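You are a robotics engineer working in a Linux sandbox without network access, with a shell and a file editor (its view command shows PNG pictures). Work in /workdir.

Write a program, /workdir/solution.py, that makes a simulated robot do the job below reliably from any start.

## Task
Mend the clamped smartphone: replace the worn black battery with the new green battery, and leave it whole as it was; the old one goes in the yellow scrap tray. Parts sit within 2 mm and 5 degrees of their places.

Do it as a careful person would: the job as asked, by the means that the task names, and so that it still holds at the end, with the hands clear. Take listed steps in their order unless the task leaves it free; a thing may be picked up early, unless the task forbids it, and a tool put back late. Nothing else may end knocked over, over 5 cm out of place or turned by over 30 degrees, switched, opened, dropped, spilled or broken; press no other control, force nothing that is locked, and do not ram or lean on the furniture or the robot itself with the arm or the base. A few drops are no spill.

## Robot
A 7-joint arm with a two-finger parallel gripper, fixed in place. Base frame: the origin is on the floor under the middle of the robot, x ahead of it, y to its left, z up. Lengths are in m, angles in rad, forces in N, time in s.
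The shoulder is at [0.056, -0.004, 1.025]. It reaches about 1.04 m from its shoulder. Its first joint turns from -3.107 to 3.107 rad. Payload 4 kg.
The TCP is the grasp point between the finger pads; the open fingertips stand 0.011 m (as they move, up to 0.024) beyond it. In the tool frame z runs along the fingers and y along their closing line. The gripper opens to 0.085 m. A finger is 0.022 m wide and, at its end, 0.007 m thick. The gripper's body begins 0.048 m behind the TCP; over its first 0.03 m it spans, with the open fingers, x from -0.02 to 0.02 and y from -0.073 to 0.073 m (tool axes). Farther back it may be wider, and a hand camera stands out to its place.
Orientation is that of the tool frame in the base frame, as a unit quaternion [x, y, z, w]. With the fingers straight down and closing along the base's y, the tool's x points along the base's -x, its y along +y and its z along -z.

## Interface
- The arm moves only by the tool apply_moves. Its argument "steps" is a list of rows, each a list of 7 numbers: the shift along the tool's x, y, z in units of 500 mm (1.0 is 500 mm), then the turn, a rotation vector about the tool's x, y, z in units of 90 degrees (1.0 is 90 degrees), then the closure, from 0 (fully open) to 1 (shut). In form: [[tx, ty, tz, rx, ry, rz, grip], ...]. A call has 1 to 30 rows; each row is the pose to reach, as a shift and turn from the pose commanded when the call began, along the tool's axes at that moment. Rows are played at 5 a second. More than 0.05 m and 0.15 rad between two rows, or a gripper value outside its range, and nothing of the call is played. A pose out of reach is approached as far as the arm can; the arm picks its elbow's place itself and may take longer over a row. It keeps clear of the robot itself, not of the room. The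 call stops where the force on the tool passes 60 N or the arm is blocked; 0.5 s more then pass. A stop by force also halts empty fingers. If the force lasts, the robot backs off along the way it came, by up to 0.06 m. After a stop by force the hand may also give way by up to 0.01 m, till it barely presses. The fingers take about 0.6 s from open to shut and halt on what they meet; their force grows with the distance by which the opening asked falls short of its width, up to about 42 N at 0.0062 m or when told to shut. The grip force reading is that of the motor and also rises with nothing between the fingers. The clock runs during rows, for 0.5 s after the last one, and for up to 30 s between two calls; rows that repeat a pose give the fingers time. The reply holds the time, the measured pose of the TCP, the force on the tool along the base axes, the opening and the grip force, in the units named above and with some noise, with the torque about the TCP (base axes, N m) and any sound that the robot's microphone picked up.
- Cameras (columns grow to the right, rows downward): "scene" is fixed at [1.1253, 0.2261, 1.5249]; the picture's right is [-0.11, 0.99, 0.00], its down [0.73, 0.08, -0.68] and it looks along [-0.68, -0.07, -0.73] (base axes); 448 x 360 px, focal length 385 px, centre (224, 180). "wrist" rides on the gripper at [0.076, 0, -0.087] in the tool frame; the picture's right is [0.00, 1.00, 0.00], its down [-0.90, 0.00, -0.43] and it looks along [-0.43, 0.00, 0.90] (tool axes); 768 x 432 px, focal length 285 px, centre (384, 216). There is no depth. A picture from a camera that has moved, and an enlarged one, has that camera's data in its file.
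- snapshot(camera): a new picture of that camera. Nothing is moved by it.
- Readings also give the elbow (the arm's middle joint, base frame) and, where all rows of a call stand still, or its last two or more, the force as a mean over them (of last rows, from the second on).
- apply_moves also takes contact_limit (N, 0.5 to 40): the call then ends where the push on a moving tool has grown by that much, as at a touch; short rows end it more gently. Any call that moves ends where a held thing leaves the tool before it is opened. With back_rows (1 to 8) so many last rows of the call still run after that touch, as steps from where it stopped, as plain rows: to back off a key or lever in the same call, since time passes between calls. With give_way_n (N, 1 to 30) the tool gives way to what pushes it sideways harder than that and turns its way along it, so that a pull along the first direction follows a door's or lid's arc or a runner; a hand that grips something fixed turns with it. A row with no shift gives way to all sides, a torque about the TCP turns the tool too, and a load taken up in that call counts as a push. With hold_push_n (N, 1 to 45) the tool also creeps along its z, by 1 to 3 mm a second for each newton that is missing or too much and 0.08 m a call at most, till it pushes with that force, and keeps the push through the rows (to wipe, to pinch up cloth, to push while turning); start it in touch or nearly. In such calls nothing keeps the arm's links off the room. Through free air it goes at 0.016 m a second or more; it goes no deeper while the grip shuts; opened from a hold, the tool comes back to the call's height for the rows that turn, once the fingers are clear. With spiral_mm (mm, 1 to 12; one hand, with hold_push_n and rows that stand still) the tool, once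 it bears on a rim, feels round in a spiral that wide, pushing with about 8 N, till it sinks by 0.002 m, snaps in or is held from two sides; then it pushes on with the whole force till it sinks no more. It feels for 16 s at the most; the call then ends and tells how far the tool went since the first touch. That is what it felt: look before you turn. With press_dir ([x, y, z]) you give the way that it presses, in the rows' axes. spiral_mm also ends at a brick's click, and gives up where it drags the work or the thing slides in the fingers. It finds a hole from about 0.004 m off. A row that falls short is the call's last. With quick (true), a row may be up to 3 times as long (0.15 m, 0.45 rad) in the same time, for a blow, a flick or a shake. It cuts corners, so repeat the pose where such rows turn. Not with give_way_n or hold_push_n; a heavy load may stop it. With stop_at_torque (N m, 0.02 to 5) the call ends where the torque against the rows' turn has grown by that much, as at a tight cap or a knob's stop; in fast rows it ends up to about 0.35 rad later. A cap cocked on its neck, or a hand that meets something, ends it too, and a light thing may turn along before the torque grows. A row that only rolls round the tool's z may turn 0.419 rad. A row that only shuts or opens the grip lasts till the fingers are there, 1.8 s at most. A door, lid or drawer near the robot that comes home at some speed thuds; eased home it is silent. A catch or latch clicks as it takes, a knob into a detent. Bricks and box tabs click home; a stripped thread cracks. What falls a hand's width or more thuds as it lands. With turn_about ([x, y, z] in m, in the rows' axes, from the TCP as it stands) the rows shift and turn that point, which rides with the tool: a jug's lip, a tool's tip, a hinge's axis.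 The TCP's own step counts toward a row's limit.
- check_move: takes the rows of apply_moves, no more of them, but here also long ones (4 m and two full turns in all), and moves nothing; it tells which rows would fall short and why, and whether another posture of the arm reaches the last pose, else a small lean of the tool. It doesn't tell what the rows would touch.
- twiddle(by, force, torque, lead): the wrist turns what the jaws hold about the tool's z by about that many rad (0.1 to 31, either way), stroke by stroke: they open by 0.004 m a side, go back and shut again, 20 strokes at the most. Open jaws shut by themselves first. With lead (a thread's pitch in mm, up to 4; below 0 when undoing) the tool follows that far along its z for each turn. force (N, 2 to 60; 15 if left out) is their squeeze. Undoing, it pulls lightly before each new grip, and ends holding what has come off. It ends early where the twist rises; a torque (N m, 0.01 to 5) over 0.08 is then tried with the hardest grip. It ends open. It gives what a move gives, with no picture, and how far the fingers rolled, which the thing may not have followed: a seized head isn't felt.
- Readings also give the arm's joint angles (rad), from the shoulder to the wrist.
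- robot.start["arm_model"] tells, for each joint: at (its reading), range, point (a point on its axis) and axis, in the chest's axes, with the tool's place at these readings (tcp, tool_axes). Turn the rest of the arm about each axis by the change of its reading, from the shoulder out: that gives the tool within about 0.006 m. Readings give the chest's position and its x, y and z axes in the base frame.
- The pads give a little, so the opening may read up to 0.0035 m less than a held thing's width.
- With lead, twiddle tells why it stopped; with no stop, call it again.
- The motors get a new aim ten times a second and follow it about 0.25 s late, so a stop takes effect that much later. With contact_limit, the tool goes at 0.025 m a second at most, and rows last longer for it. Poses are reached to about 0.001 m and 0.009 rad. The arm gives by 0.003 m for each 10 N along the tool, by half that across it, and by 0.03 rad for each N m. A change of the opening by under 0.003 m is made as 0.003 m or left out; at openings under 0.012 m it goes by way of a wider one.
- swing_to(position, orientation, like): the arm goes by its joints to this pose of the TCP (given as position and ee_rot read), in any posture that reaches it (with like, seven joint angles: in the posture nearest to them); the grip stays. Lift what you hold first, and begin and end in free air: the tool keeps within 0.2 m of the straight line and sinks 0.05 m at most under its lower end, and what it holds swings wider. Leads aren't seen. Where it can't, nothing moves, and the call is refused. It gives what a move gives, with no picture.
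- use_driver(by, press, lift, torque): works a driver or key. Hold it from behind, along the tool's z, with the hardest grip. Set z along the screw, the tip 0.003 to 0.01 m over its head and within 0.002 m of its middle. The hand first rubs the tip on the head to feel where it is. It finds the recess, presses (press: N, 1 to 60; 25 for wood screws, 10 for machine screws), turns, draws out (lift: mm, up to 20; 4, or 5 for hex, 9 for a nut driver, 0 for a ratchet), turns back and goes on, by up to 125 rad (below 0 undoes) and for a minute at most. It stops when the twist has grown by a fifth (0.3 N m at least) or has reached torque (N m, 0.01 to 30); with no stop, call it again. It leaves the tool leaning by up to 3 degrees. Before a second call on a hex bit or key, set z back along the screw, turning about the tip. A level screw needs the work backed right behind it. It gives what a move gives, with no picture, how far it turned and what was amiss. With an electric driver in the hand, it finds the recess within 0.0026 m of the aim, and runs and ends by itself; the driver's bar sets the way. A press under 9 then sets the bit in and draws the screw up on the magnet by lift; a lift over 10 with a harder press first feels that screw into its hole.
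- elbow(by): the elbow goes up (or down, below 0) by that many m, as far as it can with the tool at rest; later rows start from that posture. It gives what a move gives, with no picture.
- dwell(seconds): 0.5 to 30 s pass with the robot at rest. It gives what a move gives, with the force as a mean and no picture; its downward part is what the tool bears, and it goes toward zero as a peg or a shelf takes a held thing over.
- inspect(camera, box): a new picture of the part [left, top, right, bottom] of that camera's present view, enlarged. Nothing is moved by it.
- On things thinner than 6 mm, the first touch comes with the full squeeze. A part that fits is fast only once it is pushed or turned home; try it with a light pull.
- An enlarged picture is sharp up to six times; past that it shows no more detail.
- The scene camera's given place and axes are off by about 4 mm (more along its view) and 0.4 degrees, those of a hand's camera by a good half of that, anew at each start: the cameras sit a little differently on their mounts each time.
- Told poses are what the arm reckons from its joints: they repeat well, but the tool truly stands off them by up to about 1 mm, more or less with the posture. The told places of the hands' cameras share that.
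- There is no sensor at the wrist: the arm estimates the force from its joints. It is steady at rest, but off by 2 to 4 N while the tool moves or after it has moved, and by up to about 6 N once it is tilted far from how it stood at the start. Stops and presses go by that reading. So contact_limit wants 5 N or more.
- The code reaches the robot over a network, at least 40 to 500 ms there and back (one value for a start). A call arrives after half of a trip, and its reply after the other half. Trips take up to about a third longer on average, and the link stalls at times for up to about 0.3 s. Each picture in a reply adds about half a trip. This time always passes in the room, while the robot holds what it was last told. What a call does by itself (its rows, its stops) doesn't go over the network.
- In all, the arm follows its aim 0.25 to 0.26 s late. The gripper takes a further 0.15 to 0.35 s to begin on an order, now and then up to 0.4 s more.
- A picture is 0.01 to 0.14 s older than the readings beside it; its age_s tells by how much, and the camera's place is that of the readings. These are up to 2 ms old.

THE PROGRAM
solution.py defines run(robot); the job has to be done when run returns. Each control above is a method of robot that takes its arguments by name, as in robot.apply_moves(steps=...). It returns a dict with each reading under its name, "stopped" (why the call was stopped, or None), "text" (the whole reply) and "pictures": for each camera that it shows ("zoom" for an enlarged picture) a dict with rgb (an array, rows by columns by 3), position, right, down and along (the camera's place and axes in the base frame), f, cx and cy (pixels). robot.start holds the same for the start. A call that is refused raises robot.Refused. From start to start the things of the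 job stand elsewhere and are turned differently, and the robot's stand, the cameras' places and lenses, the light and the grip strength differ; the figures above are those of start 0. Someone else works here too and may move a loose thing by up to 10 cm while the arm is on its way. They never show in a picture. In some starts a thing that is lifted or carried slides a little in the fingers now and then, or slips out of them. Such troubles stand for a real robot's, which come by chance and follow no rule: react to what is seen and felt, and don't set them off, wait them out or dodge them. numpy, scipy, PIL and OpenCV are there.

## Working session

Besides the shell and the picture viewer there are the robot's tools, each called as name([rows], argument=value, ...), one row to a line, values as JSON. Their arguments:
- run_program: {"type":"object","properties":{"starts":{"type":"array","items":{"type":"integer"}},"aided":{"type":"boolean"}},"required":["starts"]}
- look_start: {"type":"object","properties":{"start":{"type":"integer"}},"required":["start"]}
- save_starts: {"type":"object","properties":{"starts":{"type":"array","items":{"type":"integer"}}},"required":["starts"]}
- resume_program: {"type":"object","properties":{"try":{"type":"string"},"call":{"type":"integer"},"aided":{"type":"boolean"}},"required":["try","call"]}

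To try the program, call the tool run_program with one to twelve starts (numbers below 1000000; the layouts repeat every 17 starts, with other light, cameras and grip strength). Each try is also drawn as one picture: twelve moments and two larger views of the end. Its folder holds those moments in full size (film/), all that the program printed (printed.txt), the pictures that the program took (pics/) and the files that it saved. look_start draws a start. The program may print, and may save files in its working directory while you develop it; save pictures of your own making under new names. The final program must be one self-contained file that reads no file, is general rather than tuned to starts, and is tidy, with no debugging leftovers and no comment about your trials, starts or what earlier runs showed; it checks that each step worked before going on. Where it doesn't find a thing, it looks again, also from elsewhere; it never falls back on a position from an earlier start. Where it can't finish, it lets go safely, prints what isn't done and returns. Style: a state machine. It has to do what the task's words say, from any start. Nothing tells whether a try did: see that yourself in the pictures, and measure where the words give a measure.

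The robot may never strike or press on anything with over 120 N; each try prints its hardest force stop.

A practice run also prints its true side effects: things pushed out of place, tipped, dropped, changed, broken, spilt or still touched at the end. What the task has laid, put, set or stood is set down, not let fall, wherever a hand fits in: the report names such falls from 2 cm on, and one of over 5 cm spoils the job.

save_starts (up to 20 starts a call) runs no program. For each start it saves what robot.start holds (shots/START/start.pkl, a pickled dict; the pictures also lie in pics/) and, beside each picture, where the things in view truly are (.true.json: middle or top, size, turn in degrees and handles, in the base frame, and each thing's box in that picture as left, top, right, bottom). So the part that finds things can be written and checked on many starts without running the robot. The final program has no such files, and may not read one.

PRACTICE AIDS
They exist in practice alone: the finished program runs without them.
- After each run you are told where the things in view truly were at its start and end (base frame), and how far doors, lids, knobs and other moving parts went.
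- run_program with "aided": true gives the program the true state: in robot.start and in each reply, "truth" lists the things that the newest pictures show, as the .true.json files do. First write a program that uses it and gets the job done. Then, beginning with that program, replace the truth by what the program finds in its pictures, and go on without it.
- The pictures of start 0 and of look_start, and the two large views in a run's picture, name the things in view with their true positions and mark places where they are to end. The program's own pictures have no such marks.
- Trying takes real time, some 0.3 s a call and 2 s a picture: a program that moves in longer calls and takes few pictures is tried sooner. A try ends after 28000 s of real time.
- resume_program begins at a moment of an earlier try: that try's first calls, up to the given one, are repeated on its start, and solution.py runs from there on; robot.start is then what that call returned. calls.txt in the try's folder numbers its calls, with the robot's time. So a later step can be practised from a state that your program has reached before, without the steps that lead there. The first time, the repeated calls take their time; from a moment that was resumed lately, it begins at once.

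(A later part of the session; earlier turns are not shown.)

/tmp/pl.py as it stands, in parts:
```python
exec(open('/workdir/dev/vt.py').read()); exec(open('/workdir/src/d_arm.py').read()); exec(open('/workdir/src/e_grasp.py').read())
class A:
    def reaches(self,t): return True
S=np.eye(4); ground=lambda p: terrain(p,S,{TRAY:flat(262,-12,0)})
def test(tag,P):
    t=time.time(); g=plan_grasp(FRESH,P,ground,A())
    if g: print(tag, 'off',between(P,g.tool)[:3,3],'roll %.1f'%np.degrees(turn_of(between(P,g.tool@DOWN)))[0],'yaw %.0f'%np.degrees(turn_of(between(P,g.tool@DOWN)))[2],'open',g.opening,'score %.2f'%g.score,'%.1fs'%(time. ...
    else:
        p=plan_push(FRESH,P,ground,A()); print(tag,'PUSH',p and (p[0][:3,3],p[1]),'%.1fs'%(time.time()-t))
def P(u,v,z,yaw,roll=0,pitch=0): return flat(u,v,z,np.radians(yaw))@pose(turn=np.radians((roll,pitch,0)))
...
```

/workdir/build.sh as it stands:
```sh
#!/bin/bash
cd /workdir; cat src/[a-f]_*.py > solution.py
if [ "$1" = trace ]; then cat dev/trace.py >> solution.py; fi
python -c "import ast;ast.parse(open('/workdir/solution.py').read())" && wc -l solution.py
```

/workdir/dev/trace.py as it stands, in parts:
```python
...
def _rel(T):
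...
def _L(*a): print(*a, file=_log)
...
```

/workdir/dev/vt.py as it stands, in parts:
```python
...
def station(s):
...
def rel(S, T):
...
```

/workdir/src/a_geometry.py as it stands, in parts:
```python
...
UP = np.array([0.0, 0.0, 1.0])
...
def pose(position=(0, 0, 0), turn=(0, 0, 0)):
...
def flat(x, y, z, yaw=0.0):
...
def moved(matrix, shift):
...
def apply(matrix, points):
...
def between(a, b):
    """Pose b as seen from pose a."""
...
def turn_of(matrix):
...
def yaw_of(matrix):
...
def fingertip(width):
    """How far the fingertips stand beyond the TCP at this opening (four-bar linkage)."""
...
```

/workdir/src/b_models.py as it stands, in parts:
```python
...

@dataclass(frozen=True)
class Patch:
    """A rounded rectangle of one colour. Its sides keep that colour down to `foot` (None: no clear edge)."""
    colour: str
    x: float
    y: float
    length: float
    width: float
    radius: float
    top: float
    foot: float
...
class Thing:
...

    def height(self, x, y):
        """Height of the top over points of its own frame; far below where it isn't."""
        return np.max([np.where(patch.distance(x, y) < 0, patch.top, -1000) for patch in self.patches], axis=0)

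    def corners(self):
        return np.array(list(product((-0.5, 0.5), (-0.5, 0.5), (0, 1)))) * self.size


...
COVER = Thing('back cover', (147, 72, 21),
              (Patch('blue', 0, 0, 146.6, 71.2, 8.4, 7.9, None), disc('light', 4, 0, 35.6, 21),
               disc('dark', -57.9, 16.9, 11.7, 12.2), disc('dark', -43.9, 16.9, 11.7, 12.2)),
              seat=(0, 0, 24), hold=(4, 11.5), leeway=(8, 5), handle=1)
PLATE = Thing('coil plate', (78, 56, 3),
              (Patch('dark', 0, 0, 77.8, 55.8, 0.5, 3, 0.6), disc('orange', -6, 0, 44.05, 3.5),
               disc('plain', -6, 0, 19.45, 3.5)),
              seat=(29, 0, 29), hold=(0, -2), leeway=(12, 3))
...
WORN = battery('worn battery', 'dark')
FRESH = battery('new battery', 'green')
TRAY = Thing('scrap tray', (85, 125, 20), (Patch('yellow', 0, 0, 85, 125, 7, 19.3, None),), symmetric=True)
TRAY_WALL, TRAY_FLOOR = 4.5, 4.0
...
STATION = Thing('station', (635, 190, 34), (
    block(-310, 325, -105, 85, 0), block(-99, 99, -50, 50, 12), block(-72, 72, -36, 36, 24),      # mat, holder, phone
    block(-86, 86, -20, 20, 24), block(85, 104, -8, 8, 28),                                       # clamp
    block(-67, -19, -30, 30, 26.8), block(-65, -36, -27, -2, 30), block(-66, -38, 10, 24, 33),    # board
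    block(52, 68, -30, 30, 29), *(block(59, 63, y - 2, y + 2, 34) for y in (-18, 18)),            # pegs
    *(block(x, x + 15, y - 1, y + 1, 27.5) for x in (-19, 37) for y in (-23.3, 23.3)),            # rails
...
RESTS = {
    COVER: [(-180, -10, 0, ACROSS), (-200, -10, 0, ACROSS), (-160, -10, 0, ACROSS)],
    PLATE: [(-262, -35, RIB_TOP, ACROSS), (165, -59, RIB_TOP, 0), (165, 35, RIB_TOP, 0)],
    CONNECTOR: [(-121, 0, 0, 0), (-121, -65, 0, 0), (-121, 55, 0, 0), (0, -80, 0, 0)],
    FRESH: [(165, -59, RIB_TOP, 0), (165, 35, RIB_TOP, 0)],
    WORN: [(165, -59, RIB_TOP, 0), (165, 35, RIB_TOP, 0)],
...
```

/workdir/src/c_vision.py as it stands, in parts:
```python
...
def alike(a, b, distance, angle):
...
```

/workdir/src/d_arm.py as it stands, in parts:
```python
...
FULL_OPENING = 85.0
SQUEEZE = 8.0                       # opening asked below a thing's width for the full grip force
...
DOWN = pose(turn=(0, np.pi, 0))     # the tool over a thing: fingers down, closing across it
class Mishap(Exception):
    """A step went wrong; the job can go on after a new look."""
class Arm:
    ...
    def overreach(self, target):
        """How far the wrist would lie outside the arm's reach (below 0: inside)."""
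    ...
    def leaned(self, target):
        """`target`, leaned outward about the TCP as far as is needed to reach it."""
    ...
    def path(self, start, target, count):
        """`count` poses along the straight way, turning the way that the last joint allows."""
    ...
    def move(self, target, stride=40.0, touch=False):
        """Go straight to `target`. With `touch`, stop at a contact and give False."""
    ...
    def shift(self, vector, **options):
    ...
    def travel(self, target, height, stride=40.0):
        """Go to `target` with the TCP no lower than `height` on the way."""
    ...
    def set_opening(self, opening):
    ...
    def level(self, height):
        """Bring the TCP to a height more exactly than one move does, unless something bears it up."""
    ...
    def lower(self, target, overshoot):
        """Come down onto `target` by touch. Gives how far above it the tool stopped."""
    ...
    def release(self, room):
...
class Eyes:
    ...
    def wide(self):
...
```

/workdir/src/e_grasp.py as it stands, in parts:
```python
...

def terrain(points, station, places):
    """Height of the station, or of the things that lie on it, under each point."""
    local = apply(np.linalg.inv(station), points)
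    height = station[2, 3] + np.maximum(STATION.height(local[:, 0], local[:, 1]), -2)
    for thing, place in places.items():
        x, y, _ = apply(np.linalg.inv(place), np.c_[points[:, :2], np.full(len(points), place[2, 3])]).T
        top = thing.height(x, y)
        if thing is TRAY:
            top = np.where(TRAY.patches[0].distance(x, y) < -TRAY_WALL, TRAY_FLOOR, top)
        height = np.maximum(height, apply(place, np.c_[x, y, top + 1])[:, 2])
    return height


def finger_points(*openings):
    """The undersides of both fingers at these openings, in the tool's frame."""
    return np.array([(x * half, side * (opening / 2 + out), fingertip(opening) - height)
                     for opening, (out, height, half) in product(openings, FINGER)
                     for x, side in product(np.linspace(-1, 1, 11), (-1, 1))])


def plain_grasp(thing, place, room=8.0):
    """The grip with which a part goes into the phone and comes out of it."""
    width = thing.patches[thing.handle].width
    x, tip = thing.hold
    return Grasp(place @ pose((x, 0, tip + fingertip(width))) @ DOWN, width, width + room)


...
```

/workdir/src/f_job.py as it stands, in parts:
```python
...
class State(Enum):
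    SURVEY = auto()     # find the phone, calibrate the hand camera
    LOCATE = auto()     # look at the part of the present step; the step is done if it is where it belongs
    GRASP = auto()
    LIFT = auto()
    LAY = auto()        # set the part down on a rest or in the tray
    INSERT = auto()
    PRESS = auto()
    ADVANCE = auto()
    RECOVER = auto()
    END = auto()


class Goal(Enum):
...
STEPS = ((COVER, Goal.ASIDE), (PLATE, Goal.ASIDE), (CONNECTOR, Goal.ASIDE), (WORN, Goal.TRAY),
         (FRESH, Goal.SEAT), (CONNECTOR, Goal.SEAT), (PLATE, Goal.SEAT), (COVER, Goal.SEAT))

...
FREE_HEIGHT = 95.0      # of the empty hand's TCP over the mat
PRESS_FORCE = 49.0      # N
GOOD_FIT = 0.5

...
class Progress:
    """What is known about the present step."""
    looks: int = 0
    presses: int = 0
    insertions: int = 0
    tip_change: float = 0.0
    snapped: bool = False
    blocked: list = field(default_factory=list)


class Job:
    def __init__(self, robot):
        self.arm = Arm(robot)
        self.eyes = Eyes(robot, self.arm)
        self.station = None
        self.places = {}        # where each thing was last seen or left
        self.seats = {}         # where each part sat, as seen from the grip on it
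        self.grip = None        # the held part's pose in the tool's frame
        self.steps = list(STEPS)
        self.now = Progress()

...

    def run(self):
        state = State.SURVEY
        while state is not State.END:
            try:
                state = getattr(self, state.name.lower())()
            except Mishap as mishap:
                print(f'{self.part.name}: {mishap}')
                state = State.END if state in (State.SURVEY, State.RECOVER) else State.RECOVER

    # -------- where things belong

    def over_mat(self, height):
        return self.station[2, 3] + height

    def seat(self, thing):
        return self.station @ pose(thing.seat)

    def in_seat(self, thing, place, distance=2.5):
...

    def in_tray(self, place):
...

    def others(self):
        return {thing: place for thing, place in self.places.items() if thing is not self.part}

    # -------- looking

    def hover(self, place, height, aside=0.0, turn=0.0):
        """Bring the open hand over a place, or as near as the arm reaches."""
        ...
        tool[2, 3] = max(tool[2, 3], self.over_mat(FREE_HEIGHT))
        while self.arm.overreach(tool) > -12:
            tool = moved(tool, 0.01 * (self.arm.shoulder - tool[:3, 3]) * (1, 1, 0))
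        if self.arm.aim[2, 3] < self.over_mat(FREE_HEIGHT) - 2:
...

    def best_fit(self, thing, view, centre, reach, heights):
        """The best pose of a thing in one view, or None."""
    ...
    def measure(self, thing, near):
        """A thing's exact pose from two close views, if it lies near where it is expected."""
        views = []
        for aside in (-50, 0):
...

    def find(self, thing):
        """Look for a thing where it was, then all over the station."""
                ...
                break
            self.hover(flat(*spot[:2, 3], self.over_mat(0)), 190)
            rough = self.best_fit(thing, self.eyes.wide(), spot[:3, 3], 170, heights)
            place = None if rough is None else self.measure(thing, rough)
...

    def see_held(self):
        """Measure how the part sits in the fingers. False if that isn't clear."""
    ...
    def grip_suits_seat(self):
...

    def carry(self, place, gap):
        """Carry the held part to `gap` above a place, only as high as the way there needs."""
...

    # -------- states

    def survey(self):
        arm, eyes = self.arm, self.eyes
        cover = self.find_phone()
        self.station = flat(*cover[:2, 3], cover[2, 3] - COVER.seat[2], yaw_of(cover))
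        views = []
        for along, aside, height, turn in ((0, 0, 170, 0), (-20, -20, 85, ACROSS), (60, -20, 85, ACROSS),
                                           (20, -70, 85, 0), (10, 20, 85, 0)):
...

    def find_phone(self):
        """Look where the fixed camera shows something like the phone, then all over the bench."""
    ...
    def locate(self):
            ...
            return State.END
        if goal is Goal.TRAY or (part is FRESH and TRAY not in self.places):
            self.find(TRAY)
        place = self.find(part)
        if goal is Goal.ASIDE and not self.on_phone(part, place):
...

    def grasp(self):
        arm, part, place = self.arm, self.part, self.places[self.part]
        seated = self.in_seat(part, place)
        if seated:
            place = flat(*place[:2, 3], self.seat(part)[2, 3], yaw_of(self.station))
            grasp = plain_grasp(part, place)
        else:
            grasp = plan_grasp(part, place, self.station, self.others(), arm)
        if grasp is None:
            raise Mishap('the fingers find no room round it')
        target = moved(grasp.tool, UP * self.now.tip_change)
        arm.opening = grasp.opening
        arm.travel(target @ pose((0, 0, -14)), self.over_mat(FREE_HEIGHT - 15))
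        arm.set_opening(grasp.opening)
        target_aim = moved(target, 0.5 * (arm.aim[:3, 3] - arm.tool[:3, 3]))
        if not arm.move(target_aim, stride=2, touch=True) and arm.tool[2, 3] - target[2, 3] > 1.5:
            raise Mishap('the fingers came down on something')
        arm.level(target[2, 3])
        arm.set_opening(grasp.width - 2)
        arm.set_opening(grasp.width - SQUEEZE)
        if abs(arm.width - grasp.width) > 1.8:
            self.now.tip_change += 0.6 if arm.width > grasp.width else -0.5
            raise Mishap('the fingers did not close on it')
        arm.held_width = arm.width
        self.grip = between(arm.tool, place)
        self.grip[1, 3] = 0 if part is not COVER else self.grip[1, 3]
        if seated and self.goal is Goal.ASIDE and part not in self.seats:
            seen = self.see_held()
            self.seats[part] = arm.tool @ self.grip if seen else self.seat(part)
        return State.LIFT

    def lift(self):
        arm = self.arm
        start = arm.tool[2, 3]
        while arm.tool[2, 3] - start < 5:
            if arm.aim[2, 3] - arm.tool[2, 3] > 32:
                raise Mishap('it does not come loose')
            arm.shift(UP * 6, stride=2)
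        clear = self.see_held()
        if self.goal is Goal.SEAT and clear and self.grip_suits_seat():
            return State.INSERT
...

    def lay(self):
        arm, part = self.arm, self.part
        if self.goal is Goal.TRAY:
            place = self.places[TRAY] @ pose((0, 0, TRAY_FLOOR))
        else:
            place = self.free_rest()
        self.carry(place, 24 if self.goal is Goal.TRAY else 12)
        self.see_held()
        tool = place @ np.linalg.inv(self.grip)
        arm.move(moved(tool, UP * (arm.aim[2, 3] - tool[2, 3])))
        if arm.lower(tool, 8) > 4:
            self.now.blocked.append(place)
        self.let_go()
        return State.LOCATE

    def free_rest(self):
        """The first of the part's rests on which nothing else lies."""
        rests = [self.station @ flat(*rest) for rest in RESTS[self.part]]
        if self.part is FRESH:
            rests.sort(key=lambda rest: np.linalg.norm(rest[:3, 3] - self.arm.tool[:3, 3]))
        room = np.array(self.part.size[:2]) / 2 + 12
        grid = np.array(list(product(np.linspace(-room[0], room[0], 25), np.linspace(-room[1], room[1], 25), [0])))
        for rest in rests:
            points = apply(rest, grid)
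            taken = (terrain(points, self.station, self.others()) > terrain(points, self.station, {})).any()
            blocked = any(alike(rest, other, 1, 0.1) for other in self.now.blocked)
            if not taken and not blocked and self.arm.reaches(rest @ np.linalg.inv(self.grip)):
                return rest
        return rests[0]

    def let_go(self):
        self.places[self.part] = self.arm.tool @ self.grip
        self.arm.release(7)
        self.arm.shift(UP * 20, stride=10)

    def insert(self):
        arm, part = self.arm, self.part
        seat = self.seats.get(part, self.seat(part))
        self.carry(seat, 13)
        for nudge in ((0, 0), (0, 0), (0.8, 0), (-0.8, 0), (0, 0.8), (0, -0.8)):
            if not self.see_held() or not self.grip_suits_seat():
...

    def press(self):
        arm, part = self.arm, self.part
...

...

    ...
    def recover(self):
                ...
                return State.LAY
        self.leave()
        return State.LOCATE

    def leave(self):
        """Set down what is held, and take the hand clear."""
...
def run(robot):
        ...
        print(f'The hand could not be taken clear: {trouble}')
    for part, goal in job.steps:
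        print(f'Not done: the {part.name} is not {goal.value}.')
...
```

```bash
cd /workdir && python - <<'EOF'
def cut(p, a, b, new):
    s=open(p).read(); i=s.index(a); j=s.index(b,i) if b else len(s); open(p,'w').write(s[:i]+new+s[j:])
E='src/e_grasp.py'
cut(E,"@dataclass\nclass Grasp","def terrain",'''@dataclass
class Grasp:
    tool: np.ndarray
    part: np.ndarray    # the part's pose once the fingers have shut on it
    width: float
    opening: float
    score: float = 0.0


''')
cut(E,"def plain_grasp",None,'''def plain_grasp(thing, place):
    """The grip with which a part goes into the phone and comes out of it."""
    width = thing.patches[thing.handle].width
    x, tip = thing.hold
    return Grasp(place @ pose((x, 0, tip + fingertip(width))) @ DOWN, place, width, width + 8)


def grasps(thing, place, ground, twists):
    """All grips on a loose thing for which the fingers find room over `ground`.

    They differ in the side that is gripped, the room left before closing, the place along that side,
    the skew of the hand against a sloping thing, and the twist that closing gives to the thing.
    """
    handle = thing.patches[thing.handle]
    length, width = thing.size[:2] if thing.handle == 0 else (handle.length, handle.width)
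    top = thing.size[2]
    depth = top - thing.hold[1]
    for quarter, room, twist in product(thing.ways, (8, 5.5, 3.5), twists):
        across, along = (length, width) if quarter % 2 else (width, length)
        touch = across / np.cos(twist) + 22 * np.tan(abs(twist))
        if touch + room > FULL_OPENING - 1:
            continue
        fingers = finger_points(across + 2, (across + touch + room) / 2 + 1, touch + room)
        base = place @ flat(thing.hold[0] if thing.handle or quarter == 0 else 0, 0, 0, quarter * np.pi / 2)
        upright = flat(*base[:3, 3], yaw_of(base))
        slope = turn_of(between(upright, base))[0]
        skews = [skew for skew in (0, 0.05, 0.1, 0.2) if skew < abs(slope) - 0.03] + [abs(slope)]
        sideways = max(along / 2 - 5, 0) if thing.handle == 0 else 0
        for offset, skew in product(np.unique(np.linspace(-sideways, sideways, 25)), skews):
            middle = base @ pose((offset, 0, top / 2))
            tool = upright @ pose(turn=(slope - np.sign(slope) * skew, 0, 0)) @ pose(turn=twist * UP) @ DOWN
            tool[:3, 3] = middle[:3, 3]
            edges = apply(between(tool, middle), [(0, side * across / 2, top / 2) for side in (-1, 1)])[:, 2]
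            tool = tool @ pose((0, 0, edges.max() + depth - fingertip(across)))
            points = apply(tool, fingers)
            lift = max(0, (ground(points) + 0.6 - points[:, 2]).max() / abs(tool[2, 2]))
            if depth - lift > min(2.7, top - 1):
                score = (min(depth - lift, 3.6) + 0.1 * room - 0.03 * abs(offset) - (0, 0.9, 1.2, 0.9)[quarter]
                         - 3 * skew - (1.2 if skew > 0.11 else 0) - 3 * abs(twist))
                part = middle @ pose(turn=twist * UP) @ between(middle, place)
                yield Grasp(tool @ pose((0, 0, -lift)), part, across, touch + room, score)


def plan_grasp(thing, place, ground, arm, failed=()):
    """The best grip on a loose thing, or None. Grips like the `failed` ones come last."""
    for twists, repeats in (((0,), 0), ((-0.12, 0.12, -0.24, 0.24), 0), ((0,), 1)):
        for grasp in sorted(grasps(thing, place, ground, twists), key=lambda grasp: -grasp.score):
            if arm.reaches(grasp.tool) and sum(alike(grasp.tool, tool, 9, 0.1) for tool in failed) <= repeats:
                return grasp
    return None


def plan_push(thing, place, ground, arm):
    """A push with shut fingers that takes a hemmed-in thing to where it can be gripped.

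    Gives the tool's pose at its beginning and its way, or None.
    """
    fingers = finger_points(0)
    under = np.array(list(product(*[np.linspace(-0.46, 0.46, 20)] * 2, [0]))) * thing.size
    best, best_score = None, -np.inf
    for quarter, distance in product(range(4), (12, 20, 30, 45)):
        base = place @ flat(0, 0, 0, quarter * np.pi / 2)
        ahead = flat(0, 0, 0, yaw_of(base))[:3, 0]
        load = apply(place, under) + ahead * distance
        if (ground(load) > load[:, 2] + 2.5).any():
            continue
        for aside, back in product((0, -9, 9), (8.5, 15)):
            tip = apply(base, (-thing.size[quarter % 2] / 2 - back, aside, 0))
            tool = flat(*tip + UP * fingertip(0), yaw_of(base) + np.pi / 2) @ DOWN
            way = ahead * (distance + back - 7)
            points = apply(tool, fingers)
            swept = np.vstack([points + share * way for share in np.linspace(0, 1, 5)])
            rise = max(0.3, (ground(swept) + 0.6 - swept[:, 2]).max())
            if rise < 1.8 and (surface(thing, place, points) < points[:, 2] + rise).all() and arm.reaches(tool):
                grasp = plan_grasp(thing, moved(place, ahead * distance), ground, arm)
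                score = (grasp.score if grasp else -5) - 0.02 * distance
                if score > best_score:
                    best, best_score = (moved(tool, UP * rise), way), score
                break
    return best
''')
cut(E,"def terrain","def finger_points",'''def surface(thing, place, points):
    """Height of a thing's top over each point; far below where it isn't."""
    x, y, _ = apply(np.linalg.inv(place), np.c_[points[:, :2], np.full(len(points), place[2, 3])]).T
    top = np.max([np.where(patch.distance(x, y) < 0, patch.top, -1000) for patch in thing.patches], axis=0)
    if thing is TRAY:
        top = np.where(TRAY.patches[0].distance(x, y) < -TRAY_WALL, TRAY_FLOOR, top)
    return apply(place, np.c_[x, y, top])[:, 2]


def terrain(station, places):
    """A function that gives the height of the station, or of what lies on it, under points."""
    def ground(points):
        heights = [surface(thing, place, points) + 1 for thing, place in places.items()]
        return np.max([np.maximum(surface(STATION, station, points), station[2, 3] - 2), *heights], axis=0)
    return ground


''')
cut('src/b_models.py',"    def height(self","    def corners","")
EOF
sed -i 's/ground=lambda p: terrain(p,S,{TRAY:flat(262,-12,0)})/ground=terrain(S,{TRAY:flat(262,-12,0)})/' /tmp/pl.py
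cat >> /tmp/pl.py <<'EOF'
rng=np.random.default_rng(0); n=dict(g=0,t=0,p=0,x=0); 
box=np.array(list(product(*[np.linspace(-0.5,0.5,30)]*2,[0])))*FRESH.size
while sum(n.values())<100:
    p=P(rng.uniform(136,185),rng.uniform(-24,0),0,rng.normal(0,9)); g2=terrain(S,{TRAY:flat(rng.uniform(260,276),-12,0)})
    if (g2(apply(p,box))>0.1).any(): continue
    g=plan_grasp(FRESH,p,g2,A())
    k='g' if g and np.allclose(g.part,p) else 't' if g else 'p' if plan_push(FRESH,p,g2,A()) else 'x'
    n[k]+=1
    if k=='x': print(rel(S,p))
print(n)
EOF
python /tmp/pl.py
```

```text
s0 off [ 0.    1.87 21.1 ] roll -5.7 yaw 0 open 52.0 score 3.70 0.6s
s1 off [18.08  0.   22.73] roll 0.0 yaw 0 open 52.0 score 3.86 0.5s
s4 off [ 0.   -0.96 21.74] roll 2.9 yaw -0 open 52.0 score 4.25 0.5s
s5 off [-0.   -1.83 20.77] roll 5.7 yaw -0 open 52.0 score 4.04 0.6s
s6 off [-23.25   0.    22.31] roll 0.0 yaw 7 open 54.97145741510284 score 3.34 0.7s
s8 off [-20.67   0.    22.31] roll -0.0 yaw -0 open 52.0 score 3.78 0.1s
s9 off [-28.42   0.    22.31] roll -0.0 yaw -14 open 58.68210968370346 score 2.83 0.7s
s10 off [-0.    0.   23.06] roll 0.0 yaw -0 open 52.0 score 4.35 0.5s
s11 off [-20.67   0.    22.39] roll 0.0 yaw 0 open 52.0 score 3.78 0.1s
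s12 off [ 0.    0.   22.31] roll 0.0 yaw 0 open 52.0 score 4.40 0.5s
s15 off [ 0.    0.   22.68] roll 0.0 yaw 0 open 52.0 score 4.40 0.5s
s14 off [ 0.    0.   22.31] roll 0.0 yaw 0 open 52.0 score 4.40 0.1s
k1 PUSH None 0.8s
k2 off [-31.    -0.    22.57] roll -0.0 yaw -14 open 56.18210968370346 score 2.50 0.7s
k3 PUSH (array([120.5 , -30.  ,  24.59]), array([13.5,  0. ,  0. ])) 2.4s
k4 off [ 0.    0.   23.48] roll 0.0 yaw 0 open 47.5 score 3.47 0.1s
k5 PUSH None 0.8s
k6 off [-31.     0.    22.31] roll 0.0 yaw 0 open 52.0 score 3.47 0.1s
[173.14 -11.69   0.     0.     0.     6.25]
[176.31 -14.03   0.     0.     0.   -17.11]
[183.85  -5.38   0.     0.     0.    -4.77]
[180.6  -10.53   0.     0.     0.    -4.29]
[179.29  -5.06   0.     0.     0.     2.65]
[164.69  -6.41   0.     0.     0.    -3.14]
[169.11 -10.6    0.     0.     0.    -2.27]
[166.    -9.34   0.     0.     0.     0.85]
[167.97 -18.03   0.     0.     0.    -6.55]
[179.88 -19.92   0.     0.     0.     1.04]
[174.98  -9.88   0.     0.     0.    -0.52]
[172.83 -17.43   0.     0.     0.    -5.99]
[165.48  -5.05   0.     0.     0.     5.47]
{'g': 42, 't': 24, 'p': 21, 'x': 13}
```

```bash
cd /workdir && python - <<'EOF'
def sub(p, old, new):
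    s=open(p).read(); assert s.count(old)==1, (p, old, s.count(old)); open(p,'w').write(s.replace(old,new))
def cut(p, a, b, new):
    s=open(p).read(); i=s.index(a); j=s.index(b,i) if b else len(s); open(p,'w').write(s[:i]+new+s[j:])
E='src/e_grasp.py'
sub(E,"def plan_push(thing, place, ground, arm):","def plan_push(thing, place, ground, fixture, arm):")
sub(E,"    Gives the tool's pose at its beginning and its way, or None.","    Gives the tool's pose at its beginning and its way, or None. `fixture` is the ground that can't yield.")
sub(E,"product(range(4), (12, 20, 30, 45))","product(range(4), (8, 13, 18, 24, 32, 45))")
sub(E,"if (ground(load) > load[:, 2] + 2.5).any():","if (fixture(load) > load[:, 2] + 2.5).any():")
sub(E,"if rise < 1.8 and","if rise < 2.4 and")
sub(E,"score = (grasp.score if grasp else -5) - 0.02 * distance","score = (grasp.score if grasp else -5) - 0.02 * distance - (ground(load) > load[:, 2] + 2.5).any()")

F='src/f_job.py'
sub(F,"    GRASP = auto()\n","    GRASP = auto()\n    NUDGE = auto()      # push a hemmed-in part to where the fingers find room\n")
sub(F,"(PLATE, Goal.SEAT), (COVER, Goal.SEAT))","(PLATE, Goal.SEAT), (COVER, Goal.SEAT), (WORN, Goal.TRAY))")
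sub(F,"GOOD_FIT = 0.5","GOOD_FIT = 0.55")
cut(F,"    looks: int = 0","class Job",'''    looks: int = 0
    presses: int = 0
    snapped: bool = False
    tip_change: float = 0.0
    failed_grasps: list = field(default_factory=list)


''')
sub(F,"# where each part sat, as seen from the grip on it","# the pose of each seat in the phone, as seen from the grip on its part")
cut(F,"    def run(self):\n        state","    # -------- where things",'''    def run(self):
        state = State.SURVEY
        while state is not State.END:
            try:
                state = getattr(self, state.name.lower())()
            except Mishap as mishap:
                print(f'{self.part.name}: {mishap}')
                state = State.END if state is State.RECOVER else State.RECOVER

''')
cut(F,"    def others(self):","    # -------- looking",'''    def ground(self):
        """The terrain without the present part."""
        return terrain(self.station, {thing: place for thing, place in self.places.items() if thing is not self.part})

''')
sub(F,"while self.arm.overreach(tool) > -12:","while self.arm.overreach(tool) > -2:")
sub(F,"""            self.hover(flat(*spot[:2, 3], self.over_mat(0)), 190)
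""","""            self.hover(flat(*spot[:2, 3], self.over_mat(0)), (150, 190)[self.now.looks % 2])
""")
cut(F,"    def carry(self","    # -------- states",'''    def carry(self, end):
        """Take the tool with its part to `end`, only as high as the way there needs."""
        box = np.array(list(product(np.linspace(-0.5, 0.5, 30), np.linspace(-0.5, 0.5, 20), [0])))
        load = np.vstack([apply(self.grip, box * np.add(self.part.size, 6)), finger_points(self.arm.width)])
        ground, height = self.ground(), 0
        for tool in self.arm.path(self.arm.aim, end, 40):
            points = apply(tool, load)
            rise = (np.maximum(ground(points), self.over_mat(TRAY.size[2])) - points[:, 2]).max()
            height = max(height, tool[2, 3] + rise + 7)
        self.arm.travel(end, height, stride=25)

    def tool_for(self, place):
        """The tool's pose when the held part touches down at `place`; leaned if that is far out."""
        tool = self.arm.leaned(moved(place @ np.linalg.inv(self.grip), UP * 40))
        return moved(tool, UP * (place[2, 3] - apply(tool @ self.grip, self.part.corners())[:, 2].min()))

''')
cut(F,"    def survey(self):","        views = []",'''    def survey(self):
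        arm, eyes = self.arm, self.eyes
        self.now.looks += 1
        cover = self.find_phone()
        self.station = flat(*cover[:2, 3], cover[2, 3] - COVER.seat[2], yaw_of(cover))
''')
cut(F,"        if goal is Goal.TRAY or (part is FRESH","        place = self.find(part)",'''        for thing in (TRAY, FRESH):
            if thing not in self.places or (thing is TRAY and goal is Goal.TRAY):
                self.find(thing)
''')
cut(F,"    def grasp(self):","    def lift(self):",'''    def grasp(self):
        arm, part, place = self.arm, self.part, self.places[self.part]
        seated = self.in_seat(part, place)
        if seated:
            grasp = plain_grasp(part, flat(*place[:2, 3], self.seat(part)[2, 3], yaw_of(self.station)))
            target = moved(grasp.tool, UP * self.now.tip_change)
        else:
            grasp = plan_grasp(part, place, self.ground(), arm, self.now.failed_grasps)
            if grasp is None:
                return State.NUDGE
            target = grasp.tool
        self.now.failed_grasps.append(target)
        arm.opening = grasp.opening
        arm.travel(target @ pose((0, 0, -14)), self.over_mat(FREE_HEIGHT - 15))
        arm.set_opening(grasp.opening)
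        if arm.move(moved(target, 0.5 * (arm.aim[:3, 3] - arm.tool[:3, 3])), stride=2, touch=True):
            arm.level(target[2, 3])
        if arm.tool[2, 3] - target[2, 3] > 1.2:
            raise Mishap('the fingers came down on something')
        arm.set_opening(grasp.width - 2)
        arm.set_opening(grasp.width - SQUEEZE)
        if abs(arm.width - grasp.width) > 1.8:
            if seated:
                self.now.tip_change += 0.6 if arm.width > grasp.width else -0.5
            raise Mishap('the fingers did not close on it')
        self.now.failed_grasps.clear()
        arm.held_width = arm.width
        self.grip = between(arm.tool, grasp.part)
        if seated and part.seat not in self.seats:
            self.seats[part.seat] = arm.tool @ self.grip if self.see_held() else self.seat(part)
        return State.LIFT

    def nudge(self):
        arm = self.arm
        push = plan_push(self.part, self.places[self.part], self.ground(), terrain(self.station, {}), arm)
        self.now.failed_grasps.clear()
        if push is None:
            raise Mishap('the fingers find no room round it')
        start, way = push
        arm.opening = 0
        arm.travel(moved(start, UP * 30), self.over_mat(FREE_HEIGHT - 15))
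        arm.set_opening(0)
        if arm.lower(start, 0) > 1.5:
            raise Mishap('the fingers came down on something')
        arm.shift(way, stride=2, touch=True)
        arm.shift(UP * 30 - 0.1 * way, stride=10)
        return State.LOCATE

''')
sub(F,"self.seats[part.seat] = arm.tool @ self.grip if self.see_held() else self.seat(part)","seen = self.see_held()\n            self.seats[part.seat] = arm.tool @ self.grip if seen else self.seat(part)")
cut(F,"    def lay(self):","    def let_go",'''    def lay(self):
        """Set the part down in the tray or on the first free rest where nothing is in the way."""
        arm = self.arm
        for place in self.tray_places() if self.goal is Goal.TRAY else ():
            if self.touch_down(place):
                return self.let_go(State.LOCATE)
        for rest in self.free_rests():
            self.carry(moved(self.tool_for(rest), UP * 12))
            if self.touch_down(rest):
                return self.let_go(State.LOCATE)
        arm.lower(moved(arm.aim, UP * -60), 0)
        return self.let_go(State.LOCATE)

    def tray_places(self):
        """Carry the battery over the tray and give its place there, as long as the tray is seen below."""
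        for _ in range(4):
            tray = self.places[TRAY]
            self.carry(moved(self.tool_for(tray), UP * (TRAY.size[2] + 8)))
            seen = self.best_fit(TRAY, self.eyes.wide(), tray[:3, 3], 130, [self.over_mat(0)])
            if seen is None:
                return
            self.places[TRAY] = seen
            if alike(seen, tray, 5, 0.1):
                yield seen @ pose((0, 0, TRAY_FLOOR))

    def free_rests(self):
        """The part's rests on which nothing else lies."""
        room = np.array(self.part.size[:2]) / 2 + 12
        grid = np.array(list(product(np.linspace(-room[0], room[0], 25), np.linspace(-room[1], room[1], 25), [0])))
        ground, fixture = self.ground(), terrain(self.station, {})
        rests = [self.station @ flat(*rest) for rest in RESTS[self.part]]
        return [rest for rest in rests if (ground(apply(rest, grid)) <= fixture(apply(rest, grid))).all()
                and self.arm.reaches(moved(rest @ np.linalg.inv(self.grip), UP * 20))]

    def touch_down(self, place):
        """Lower the part onto the place below it. If it lands too high, lift it again and give False."""
        arm = self.arm
        self.see_held()
        tool, height = self.tool_for(place), arm.aim[2, 3]
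        arm.move(moved(tool, UP * (height - tool[2, 3])))
        if arm.lower(tool, 8) < 4:
            return True
        arm.shift(UP * (height - arm.aim[2, 3]), stride=10)
        return False

''')
cut(F,"    def let_go(self):","    def press(",'''    def let_go(self, then):
        self.places[self.part] = self.arm.tool @ self.grip
        self.arm.release(7)
        self.arm.shift(UP * 20, stride=10)
        return then

    def insert(self):
        arm, part = self.arm, self.part
        seat = self.seats.get(part.seat, self.seat(part))
        self.carry(moved(seat @ np.linalg.inv(self.grip), UP * 13))
        for nudge in ((0, 0), (0, 0), (-0.8, 0), (0.8, 0), (0, 0.8), (0, -0.8)):
            if not self.see_held() or not self.grip_suits_seat():
                return State.LAY
            tool = seat @ pose((*nudge, 0)) @ np.linalg.inv(self.grip)
            for gap in (11, 9, 7):
                arm.move(moved(tool, UP * gap), stride=1)
            arm.sounds = ''
            if arm.lower(tool, 6) < 2.2:
                return self.let_go(State.PRESS)
            arm.shift(UP * (tool[2, 3] + 11 - arm.aim[2, 3]), stride=4)
        return State.LAY

''')
sub(F,"""        self.leave()
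        return State.LOCATE
""","""        self.leave()
        return State.LOCATE if self.places else State.SURVEY if self.now.looks < 3 else State.END
""")
sub(F,"    for part, goal in job.steps:","    for part, goal in dict.fromkeys(job.steps):")
EOF
sed -i 's/plan_push(FRESH,P,ground,A())/plan_push(FRESH,P,ground,terrain(S,{}),A())/; s/plan_push(FRESH,p,g2,A())/plan_push(FRESH,p,g2,terrain(S,{}),A())/' /tmp/pl.py; python /tmp/pl.py | tail -14; grep -n "others\|self.grip\[1" src/*.py; cat >> dev/trace.py <<'EOF'
_push = plan_push
def plan_push(*a):
    g = _push(*a); _L('  push', g and (_rel(g[0]), np.round(g[1] @ _J[0].station[:3, :3], 1))); return g
EOF
./build.sh trace
```

```text
s12 off [ 0.    0.   22.31] roll 0.0 yaw 0 open 52.0 score 4.40 0.5s
s15 off [ 0.    0.   22.68] roll 0.0 yaw 0 open 52.0 score 4.40 0.5s
s14 off [ 0.    0.   22.31] roll 0.0 yaw 0 open 52.0 score 4.40 0.1s
k1 PUSH None 0.9s
k2 off [-31.    -0.    22.57] roll -0.0 yaw -14 open 56.18210968370346 score 2.50 0.7s
k3 PUSH (array([120.5 , -30.  ,  24.59]), array([33.5,  0. ,  0. ])) 3.5s
k4 off [ 0.    0.   23.48] roll 0.0 yaw 0 open 47.5 score 3.47 0.1s
k5 PUSH (array([133.5 , -21.  ,  24.59]), array([25.5,  0. ,  0. ])) 3.5s
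k6 off [-31.     0.    22.31] roll 0.0 yaw 0 open 52.0 score 3.47 0.1s
[164.69  -6.41   0.     0.     0.    -3.14]
[169.11 -10.6    0.     0.     0.    -2.27]
[167.97 -18.03   0.     0.     0.    -6.55]
[165.48  -5.05   0.     0.     0.     5.47]
{'g': 42, 't': 24, 'p': 30, 'x': 4}
1176 solution.py
```

```bash
cd /workdir && python - <<'EOF'
def sub(p, old, new):
    s=open(p).read(); assert s.count(old)==1, (p, old, s.count(old)); open(p,'w').write(s.replace(old,new))
sub('src/e_grasp.py',"product((0, -9, 9), (8.5, 15))","product((0, -9, 9, -15, 15), (8.5, 15))")
sub('src/f_job.py',"        self.grip = between(arm.tool, grasp.part)\n","        self.grip = between(arm.tool, grasp.part)\n        self.grip[1, 3] = between(grasp.tool, grasp.part)[1, 3]     # the fingers centre it\n")
EOF
python /tmp/pl.py | tail -9; ./build.sh trace
cat > dev/sum.sh <<'EOF'
#!/bin/bash
# short digest of traced runs
for d in /workdir/runs/$1*; do echo "### $(basename $d) $(grep -c '' $d/calls.txt) calls; $(tail -1 $d/printed.txt | cut -c1-40)"; awk '/^== /{s=$2" "$3" "$4; printf "%s", (($2=="locate"||$2=="advance")?"":substr($2,1,3) substr($3,1,1) substr($4,1,1) " ")} /MISHAP/{printf "[%s] ", substr($0,11,40)} /measured.*None/{printf "{miss %s} ", $2} /held False/{printf "{unseen} "} END{print ""}' $d/trace.txt | sed 's/grabc lifbc laybc gracp lifcp laycp gract lifct layct/ASIDE/; s/gract lifct insct prect gracp lifcp inscp precp grabc lifbc insbc prebc/CLOSE/'; done
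EOF
chmod +x dev/sum.sh
```

```text
s14 off [ 0.    0.   22.31] roll 0.0 yaw 0 open 52.0 score 4.40 0.1s
k1 PUSH None 1.0s
k2 off [-31.    -0.    22.57] roll -0.0 yaw -14 open 56.18210968370346 score 2.50 0.7s
k3 PUSH (array([120.5 , -30.  ,  24.59]), array([33.5,  0. ,  0. ])) 3.9s
k4 off [ 0.    0.   23.48] roll 0.0 yaw 0 open 47.5 score 3.47 0.1s
k5 PUSH (array([133.5 , -21.  ,  24.59]), array([25.5,  0. ,  0. ])) 3.9s
k6 off [-31.     0.    22.31] roll 0.0 yaw 0 open 52.0 score 3.47 0.1s
[164.69  -6.41   0.     0.     0.    -3.14]
{'g': 42, 't': 24, 'p': 33, 'x': 1}
1177 solution.py
```

run_program(starts=[1,6,9,15,0,5], aided=true)

```text
start 1: the program ran to its end; ended at 542 s after 361 calls; force stops 0; side effects: none; picture: runs/021_start1/film.png
truly, at the start (base frame, m): new green battery middle [0.596, 0.279, 0.768], turned -59.0 degrees; phone back cover middle [0.491, 0.407, 0.797], turned -45.0 degrees; yellow scrap tray top [0.682, 0.221, 0.766], turned -48.0 degrees
truly, at the end (base frame, m): phone back cover middle [0.491, 0.407, 0.797], turned -45.0 degrees; worn black battery middle [0.682, 0.222, 0.768], turned -48.0 degrees; yellow scrap tray top [0.682, 0.221, 0.766], turned -48.0 degrees; scrap tray middle [0.682, 0.221, 0.772], turned -48.0 degrees; phone leaflet middle [0.833, 0.063, 0.829], turned -46.0 degrees; screen cloth middle [0.955, 0.245, 0.761], its own corners [[0.847, 0.243, 0.761], [0.954, 0.141, 0.761], [1.058, 0.246, 0.761], [0.952, 0.347, 0.761]], 100% lying open; battery tester switch middle [0.754, 0.543, 0.786], turned to -14.0 degrees (shut -14.0, open 14.0); water bottle cap middle [1.043, 0.131, 0.927], turned -45.0 degrees; tester charge key middle [0.727, 0.571, 0.786], slid to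 -0.0 (shut 0.0, open 0.001); water bottle middle [1.043, 0.131, 0.846], turned -45.0 degrees; UV lamp drawer middle [0.944, 0.499, 0.78], slid to 0.0 (shut 0.0, open 0.165); UV curing lamp middle [0.969, 0.524, 0.812], turned -45.0 degrees
truly, parts that move: tester charge key slides from 0 (shut) to 1 (open) mm: -0 at the start, -0 to -0 on the way, -0 at the end; battery tester switch turns from -14 (shut) to 14 (open) degrees: -14 at the start, -14 to -14 on the way, -14 at the end; warming plate switch turns from -14 (shut) to 14 (open) degrees: -14 at the start, -14 to -14 on the way, -14 at the end; tester contact lid turns from 0 (shut) to 105 (open) degrees: -0 at the start, -0 to -0 on the way, -0 at the end; UV lamp drawer slides from 0 (shut) to 165 (open) mm: 0 at the start, 0 to 0 on the way, 0 at the end; UV lamp start key slides from 0 (shut) to 1 (open) mm: -0 at the start, -0 to -0 on the way, -0 at the end; warming plate dial turns from 0 (shut) to 180 (open) degrees: 0 at the start, 0 to 0 on the way, 0 at the end
Done: the new battery is in, the phone is whole, the worn battery is in the scrap tray.

start 6: the program ran to its end; ended at 503 s after 328 calls; force stops 0; side effects: none; picture: runs/021_start6/film.png
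truly, at the start (base frame, m): new green battery middle [0.654, 0.299, 0.764], turned -58.0 degrees; phone back cover middle [0.562, 0.407, 0.797], turned -45.0 degrees; yellow scrap tray top [0.738, 0.2, 0.766], turned -46.0 degrees
truly, at the end (base frame, m): phone back cover middle [0.562, 0.407, 0.797], turned -45.0 degrees; worn black battery middle [0.737, 0.2, 0.768], turned -46.0 degrees; yellow scrap tray top [0.738, 0.2, 0.766], turned -46.0 degrees; scrap tray middle [0.738, 0.2, 0.772], turned -46.0 degrees; phone leaflet middle [0.909, 0.063, 0.829], turned -45.0 degrees; screen cloth middle [1.026, 0.245, 0.761], its own corners [[0.918, 0.243, 0.761], [1.025, 0.141, 0.761], [1.129, 0.246, 0.761], [1.022, 0.347, 0.761]], 100% lying open; water bottle middle [1.114, 0.131, 0.846], turned -45.0 degrees; UV lamp drawer middle [1.015, 0.499, 0.78], slid to 0.0 (shut 0.0, open 0.165)
truly, parts that move: battery tester switch turns from -14 (shut) to 14 (open) degrees: -14 at the start, -14 to -14 on the way, -14 at the end; tester charge key slides from 0 (shut) to 1 (open) mm: -0 at the start, -0 to -0 on the way, -0 at the end; UV lamp drawer slides from 0 (shut) to 165 (open) mm: 0 at the start, 0 to 0 on the way, 0 at the end; UV lamp start key slides from 0 (shut) to 1 (open) mm: -0 at the start, -0 to -0 on the way, -0 at the end
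Done: the new battery is in, the phone is whole, the worn battery is in the scrap tray.

start 9: the program ran to its end; ended at 748 s after 498 calls; force stops 1, the hardest at 60 N; side effects: none; picture: runs/021_start9/film.png
truly, at the start (base frame, m): new green battery middle [0.55, 0.254, 0.764], turned -31.0 degrees; phone back cover middle [0.456, 0.371, 0.797], turned -45.0 degrees; yellow scrap tray top [0.632, 0.178, 0.766], turned -48.0 degrees; scrap tray middle [0.632, 0.178, 0.772], turned -48.0 degrees; white phone middle [0.456, 0.612, 0.764], turned 45.0 degrees; tester charge key middle [0.692, 0.536, 0.786], slid to -0.0 (shut 0.0, open 0.001); battery tester switch middle [0.719, 0.507, 0.786], turned to -14.0 degrees (shut -14.0, open 14.0)
truly, at the end (base frame, m): phone back cover middle [0.456, 0.371, 0.797], turned -45.0 degrees; worn black battery middle [0.632, 0.178, 0.768], turned -48.0 degrees; yellow scrap tray top [0.632, 0.178, 0.766], turned -48.0 degrees; scrap tray middle [0.632, 0.178, 0.772], turned -48.0 degrees; phone leaflet middle [0.798, 0.018, 0.829], turned -46.0 degrees; screen cloth middle [0.92, 0.21, 0.761], its own corners [[0.812, 0.208, 0.761], [0.919, 0.106, 0.761], [1.023, 0.21, 0.761], [0.916, 0.312, 0.761]], 100% lying open; battery tester switch middle [0.719, 0.507, 0.786], turned to -14.0 degrees (shut -14.0, open 14.0); tester charge key middle [0.692, 0.536, 0.786], slid to -0.0 (shut 0.0, open 0.001); water bottle middle [1.008, 0.096, 0.846], turned -45.0 degrees; UV lamp drawer middle [0.909, 0.464, 0.78], slid to 0.0 (shut 0.0, open 0.165); UV curing lamp middle [0.933, 0.488, 0.812], turned -45.0 degrees
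truly, parts that move: tester charge key slides from 0 (shut) to 1 (open) mm: -0 at the start, -0 to -0 on the way, -0 at the end; battery tester switch turns from -14 (shut) to 14 (open) degrees: -14 at the start, -14 to -14 on the way, -14 at the end; warming plate switch turns from -14 (shut) to 14 (open) degrees: -14 at the start, -14 to -14 on the way, -14 at the end; warming plate dial turns from 0 (shut) to 180 (open) degrees: 0 at the start, 0 to 0 on the way, 0 at the end; tester contact lid turns from 0 (shut) to 105 (open) degrees: -0 at the start, -0 to -0 on the way, -0 at the end; UV lamp drawer slides from 0 (shut) to 165 (open) mm: 0 at the start, 0 to 0 on the way, 0 at the end; UV lamp start key slides from 0 (shut) to 1 (open) mm: -0 at the start, -0 to -0 on the way, -0 at the end; ultrasonic bath lid turns from 0 (shut) to 105 (open) degrees: -0 at the start, -0 to -0 on the way, -0 at the end
new battery: the fingers did not close on it
new battery: the fingers did not close on it
new battery: the fingers did not close on it
new battery: the hand met something
new battery: the fingers find no room round it
new battery: the fingers did not close on it
new battery: the fingers did not close on it
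new battery: the fingers did not close on it
Done: the new battery is in, the phone is whole, the worn battery is in the scrap tray.

start 15: the program ran to its end; ended at 511 s after 467 calls; force stops 0; side effects: none; picture: runs/021_start15/film.png
truly, at the start (base frame, m): new green battery middle [0.653, 0.352, 0.768], turned -54.0 degrees; phone back cover middle [0.562, 0.478, 0.797], turned -45.0 degrees; yellow scrap tray top [0.736, 0.273, 0.766], turned -39.0 degrees
truly, at the end (base frame, m): new green battery middle [0.653, 0.352, 0.768], turned -54.0 degrees; battery connector middle [0.547, 0.492, 0.791], turned -45.0 degrees; charging coil plate middle [0.351, 0.638, 0.77], turned -135.0 degrees; phone back cover middle [0.427, 0.598, 0.773], turned -135.0 degrees; worn black battery middle [0.574, 0.466, 0.788], turned -45.0 degrees; yellow scrap tray top [0.736, 0.273, 0.766], turned -39.0 degrees; white phone middle [0.562, 0.718, 0.764], turned 45.0 degrees; charger lead plug middle [0.49, 0.846, 0.763], turned 45.0 degrees; charger lead middle [0.572, 0.833, 0.762]; warming plate dial middle [0.657, 0.814, 0.797], turned to 0.0 degrees (shut 0.0, open 180.0); warming plate switch middle [0.701, 0.779, 0.797], turned to -14.0 degrees (shut -14.0, open 14.0); tester charge key middle [0.798, 0.642, 0.786], slid to -0.0 (shut 0.0, open 0.001)
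truly, parts that move: tester charge key slides from 0 (shut) to 1 (open) mm: -0 at the start, -0 to -0 on the way, -0 at the end; battery tester switch turns from -14 (shut) to 14 (open) degrees: -14 at the start, -14 to -14 on the way, -14 at the end; UV lamp drawer slides from 0 (shut) to 165 (open) mm: 0 at the start, 0 to 0 on the way, 0 at the end; warming plate dial turns from 0 (shut) to 180 (open) degrees: 0 at the start, 0 to 0 on the way, 0 at the end; warming plate switch turns from -14 (shut) to 14 (open) degrees: -14 at the start, -14 to -14 on the way, -14 at the end; tester contact lid turns from 0 (shut) to 105 (open) degrees: -0 at the start, -0 to -0 on the way, -0 at the end; UV lamp start key slides from 0 (shut) to 1 (open) mm: -0 at the start, -0 to -0 on the way, -0 at the end
connector: the connector is not to be seen
connector: the connector is not to be seen
connector: the connector is not to be seen
connector: the connector is not to be seen
connector: the connector is not to be seen
connector: the connector is not to be seen
connector: the connector is not to be seen
connector: the connector is not to be seen
connector: the connector is not to be seen
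connector: the connector is not to be seen
connector: the connector is not to be seen
Not done: the connector is not taken off and laid aside.
Not done: the worn battery is not put in the scrap tray.
Not done: the new battery is not pressed home in the phone.
Not done: the connector is not pressed home in the phone.
Not done: the coil plate is not pressed home in the phone.
Not done: the back cover is not pressed home in the phone.

start 0: the program ran to its end; ended at 367 s after 327 calls; force stops 0; side effects: none; picture: runs/021_start0/film.png
truly, at the start (base frame, m): new green battery middle [0.533, 0.32, 0.771], turned -47.0 degrees; phone back cover middle [0.421, 0.407, 0.797], turned -45.0 degrees; yellow scrap tray top [0.594, 0.211, 0.766], turned -45.0 degrees; scrap tray middle [0.594, 0.211, 0.772], turned -45.0 degrees; phone leaflet middle [0.767, 0.063, 0.829], turned -45.0 degrees
truly, at the end (base frame, m): phone back cover middle [0.421, 0.407, 0.797], turned -45.0 degrees; worn black battery middle [0.594, 0.211, 0.768], turned -45.0 degrees; yellow scrap tray top [0.594, 0.211, 0.766], turned -45.0 degrees; scrap tray middle [0.594, 0.211, 0.772], turned -45.0 degrees; phone leaflet middle [0.767, 0.063, 0.829], turned -45.0 degrees; screen cloth middle [0.884, 0.245, 0.761], its own corners [[0.777, 0.243, 0.761], [0.884, 0.141, 0.761], [0.988, 0.245, 0.761], [0.881, 0.347, 0.761]], 100% lying open; battery tester switch middle [0.684, 0.542, 0.786], turned to -14.0 degrees (shut -14.0, open 14.0); water bottle middle [0.972, 0.131, 0.846], turned -45.0 degrees; UV lamp drawer middle [0.874, 0.499, 0.78], slid to 0.0 (shut 0.0, open 0.165); UV curing lamp middle [0.898, 0.523, 0.812], turned -45.0 degrees
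truly, parts that move: tester charge key slides from 0 (shut) to 1 (open) mm: -0 at the start, -0 to -0 on the way, -0 at the end; battery tester switch turns from -14 (shut) to 14 (open) degrees: -14 at the start, -14 to -14 on the way, -14 at the end; tester contact lid turns from 0 (shut) to 105 (open) degrees: -0 at the start, -0 to -0 on the way, -0 at the end; warming plate switch turns from -14 (shut) to 14 (open) degrees: -14 at the start, -14 to -14 on the way, -14 at the end; warming plate dial turns from 0 (shut) to 180 (open) degrees: 0 at the start, 0 to 0 on the way, 0 at the end; UV lamp drawer slides from 0 (shut) to 165 (open) mm: 0 at the start, 0 to 0 on the way, 0 at the end; UV lamp start key slides from 0 (shut) to 1 (open) mm: -0 at the start, -0 to -0 on the way, -0 at the end
Done: the new battery is in, the phone is whole, the worn battery is in the scrap tray.

start 5: the program ran to its end; ended at 591 s after 394 calls; force stops 0; side effects: none; picture: runs/021_start5/film.png
truly, at the start (base frame, m): new green battery middle [0.563, 0.28, 0.77], turned -46.0 degrees; phone back cover middle [0.491, 0.407, 0.797], turned -45.0 degrees; yellow scrap tray top [0.667, 0.201, 0.766], turned -46.0 degrees
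truly, at the end (base frame, m): phone back cover middle [0.491, 0.407, 0.797], turned -45.0 degrees; worn black battery middle [0.669, 0.201, 0.768], turned -46.0 degrees; yellow scrap tray top [0.667, 0.201, 0.766], turned -46.0 degrees; scrap tray middle [0.667, 0.201, 0.772], turned -46.0 degrees; phone leaflet middle [0.838, 0.063, 0.829], turned -45.0 degrees; screen cloth middle [0.955, 0.245, 0.761], its own corners [[0.847, 0.243, 0.761], [0.954, 0.141, 0.761], [1.058, 0.246, 0.761], [0.952, 0.347, 0.761]], 100% lying open; water bottle middle [1.043, 0.131, 0.846], turned -45.0 degrees; UV lamp drawer middle [0.944, 0.499, 0.78], slid to 0.0 (shut 0.0, open 0.165)
truly, parts that move: battery tester switch turns from -14 (shut) to 14 (open) degrees: -14 at the start, -14 to -14 on the way, -14 at the end; tester charge key slides from 0 (shut) to 1 (open) mm: -0 at the start, -0 to -0 on the way, -0 at the end; tester contact lid turns from 0 (shut) to 105 (open) degrees: -0 at the start, -0 to -0 on the way, -0 at the end; UV lamp drawer slides from 0 (shut) to 165 (open) mm: 0 at the start, 0 to 0 on the way, 0 at the end
coil plate: it slipped out of the fingers
coil plate: the fingers came down on something
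Done: the new battery is in, the phone is whole, the worn battery is in the scrap tray.
```

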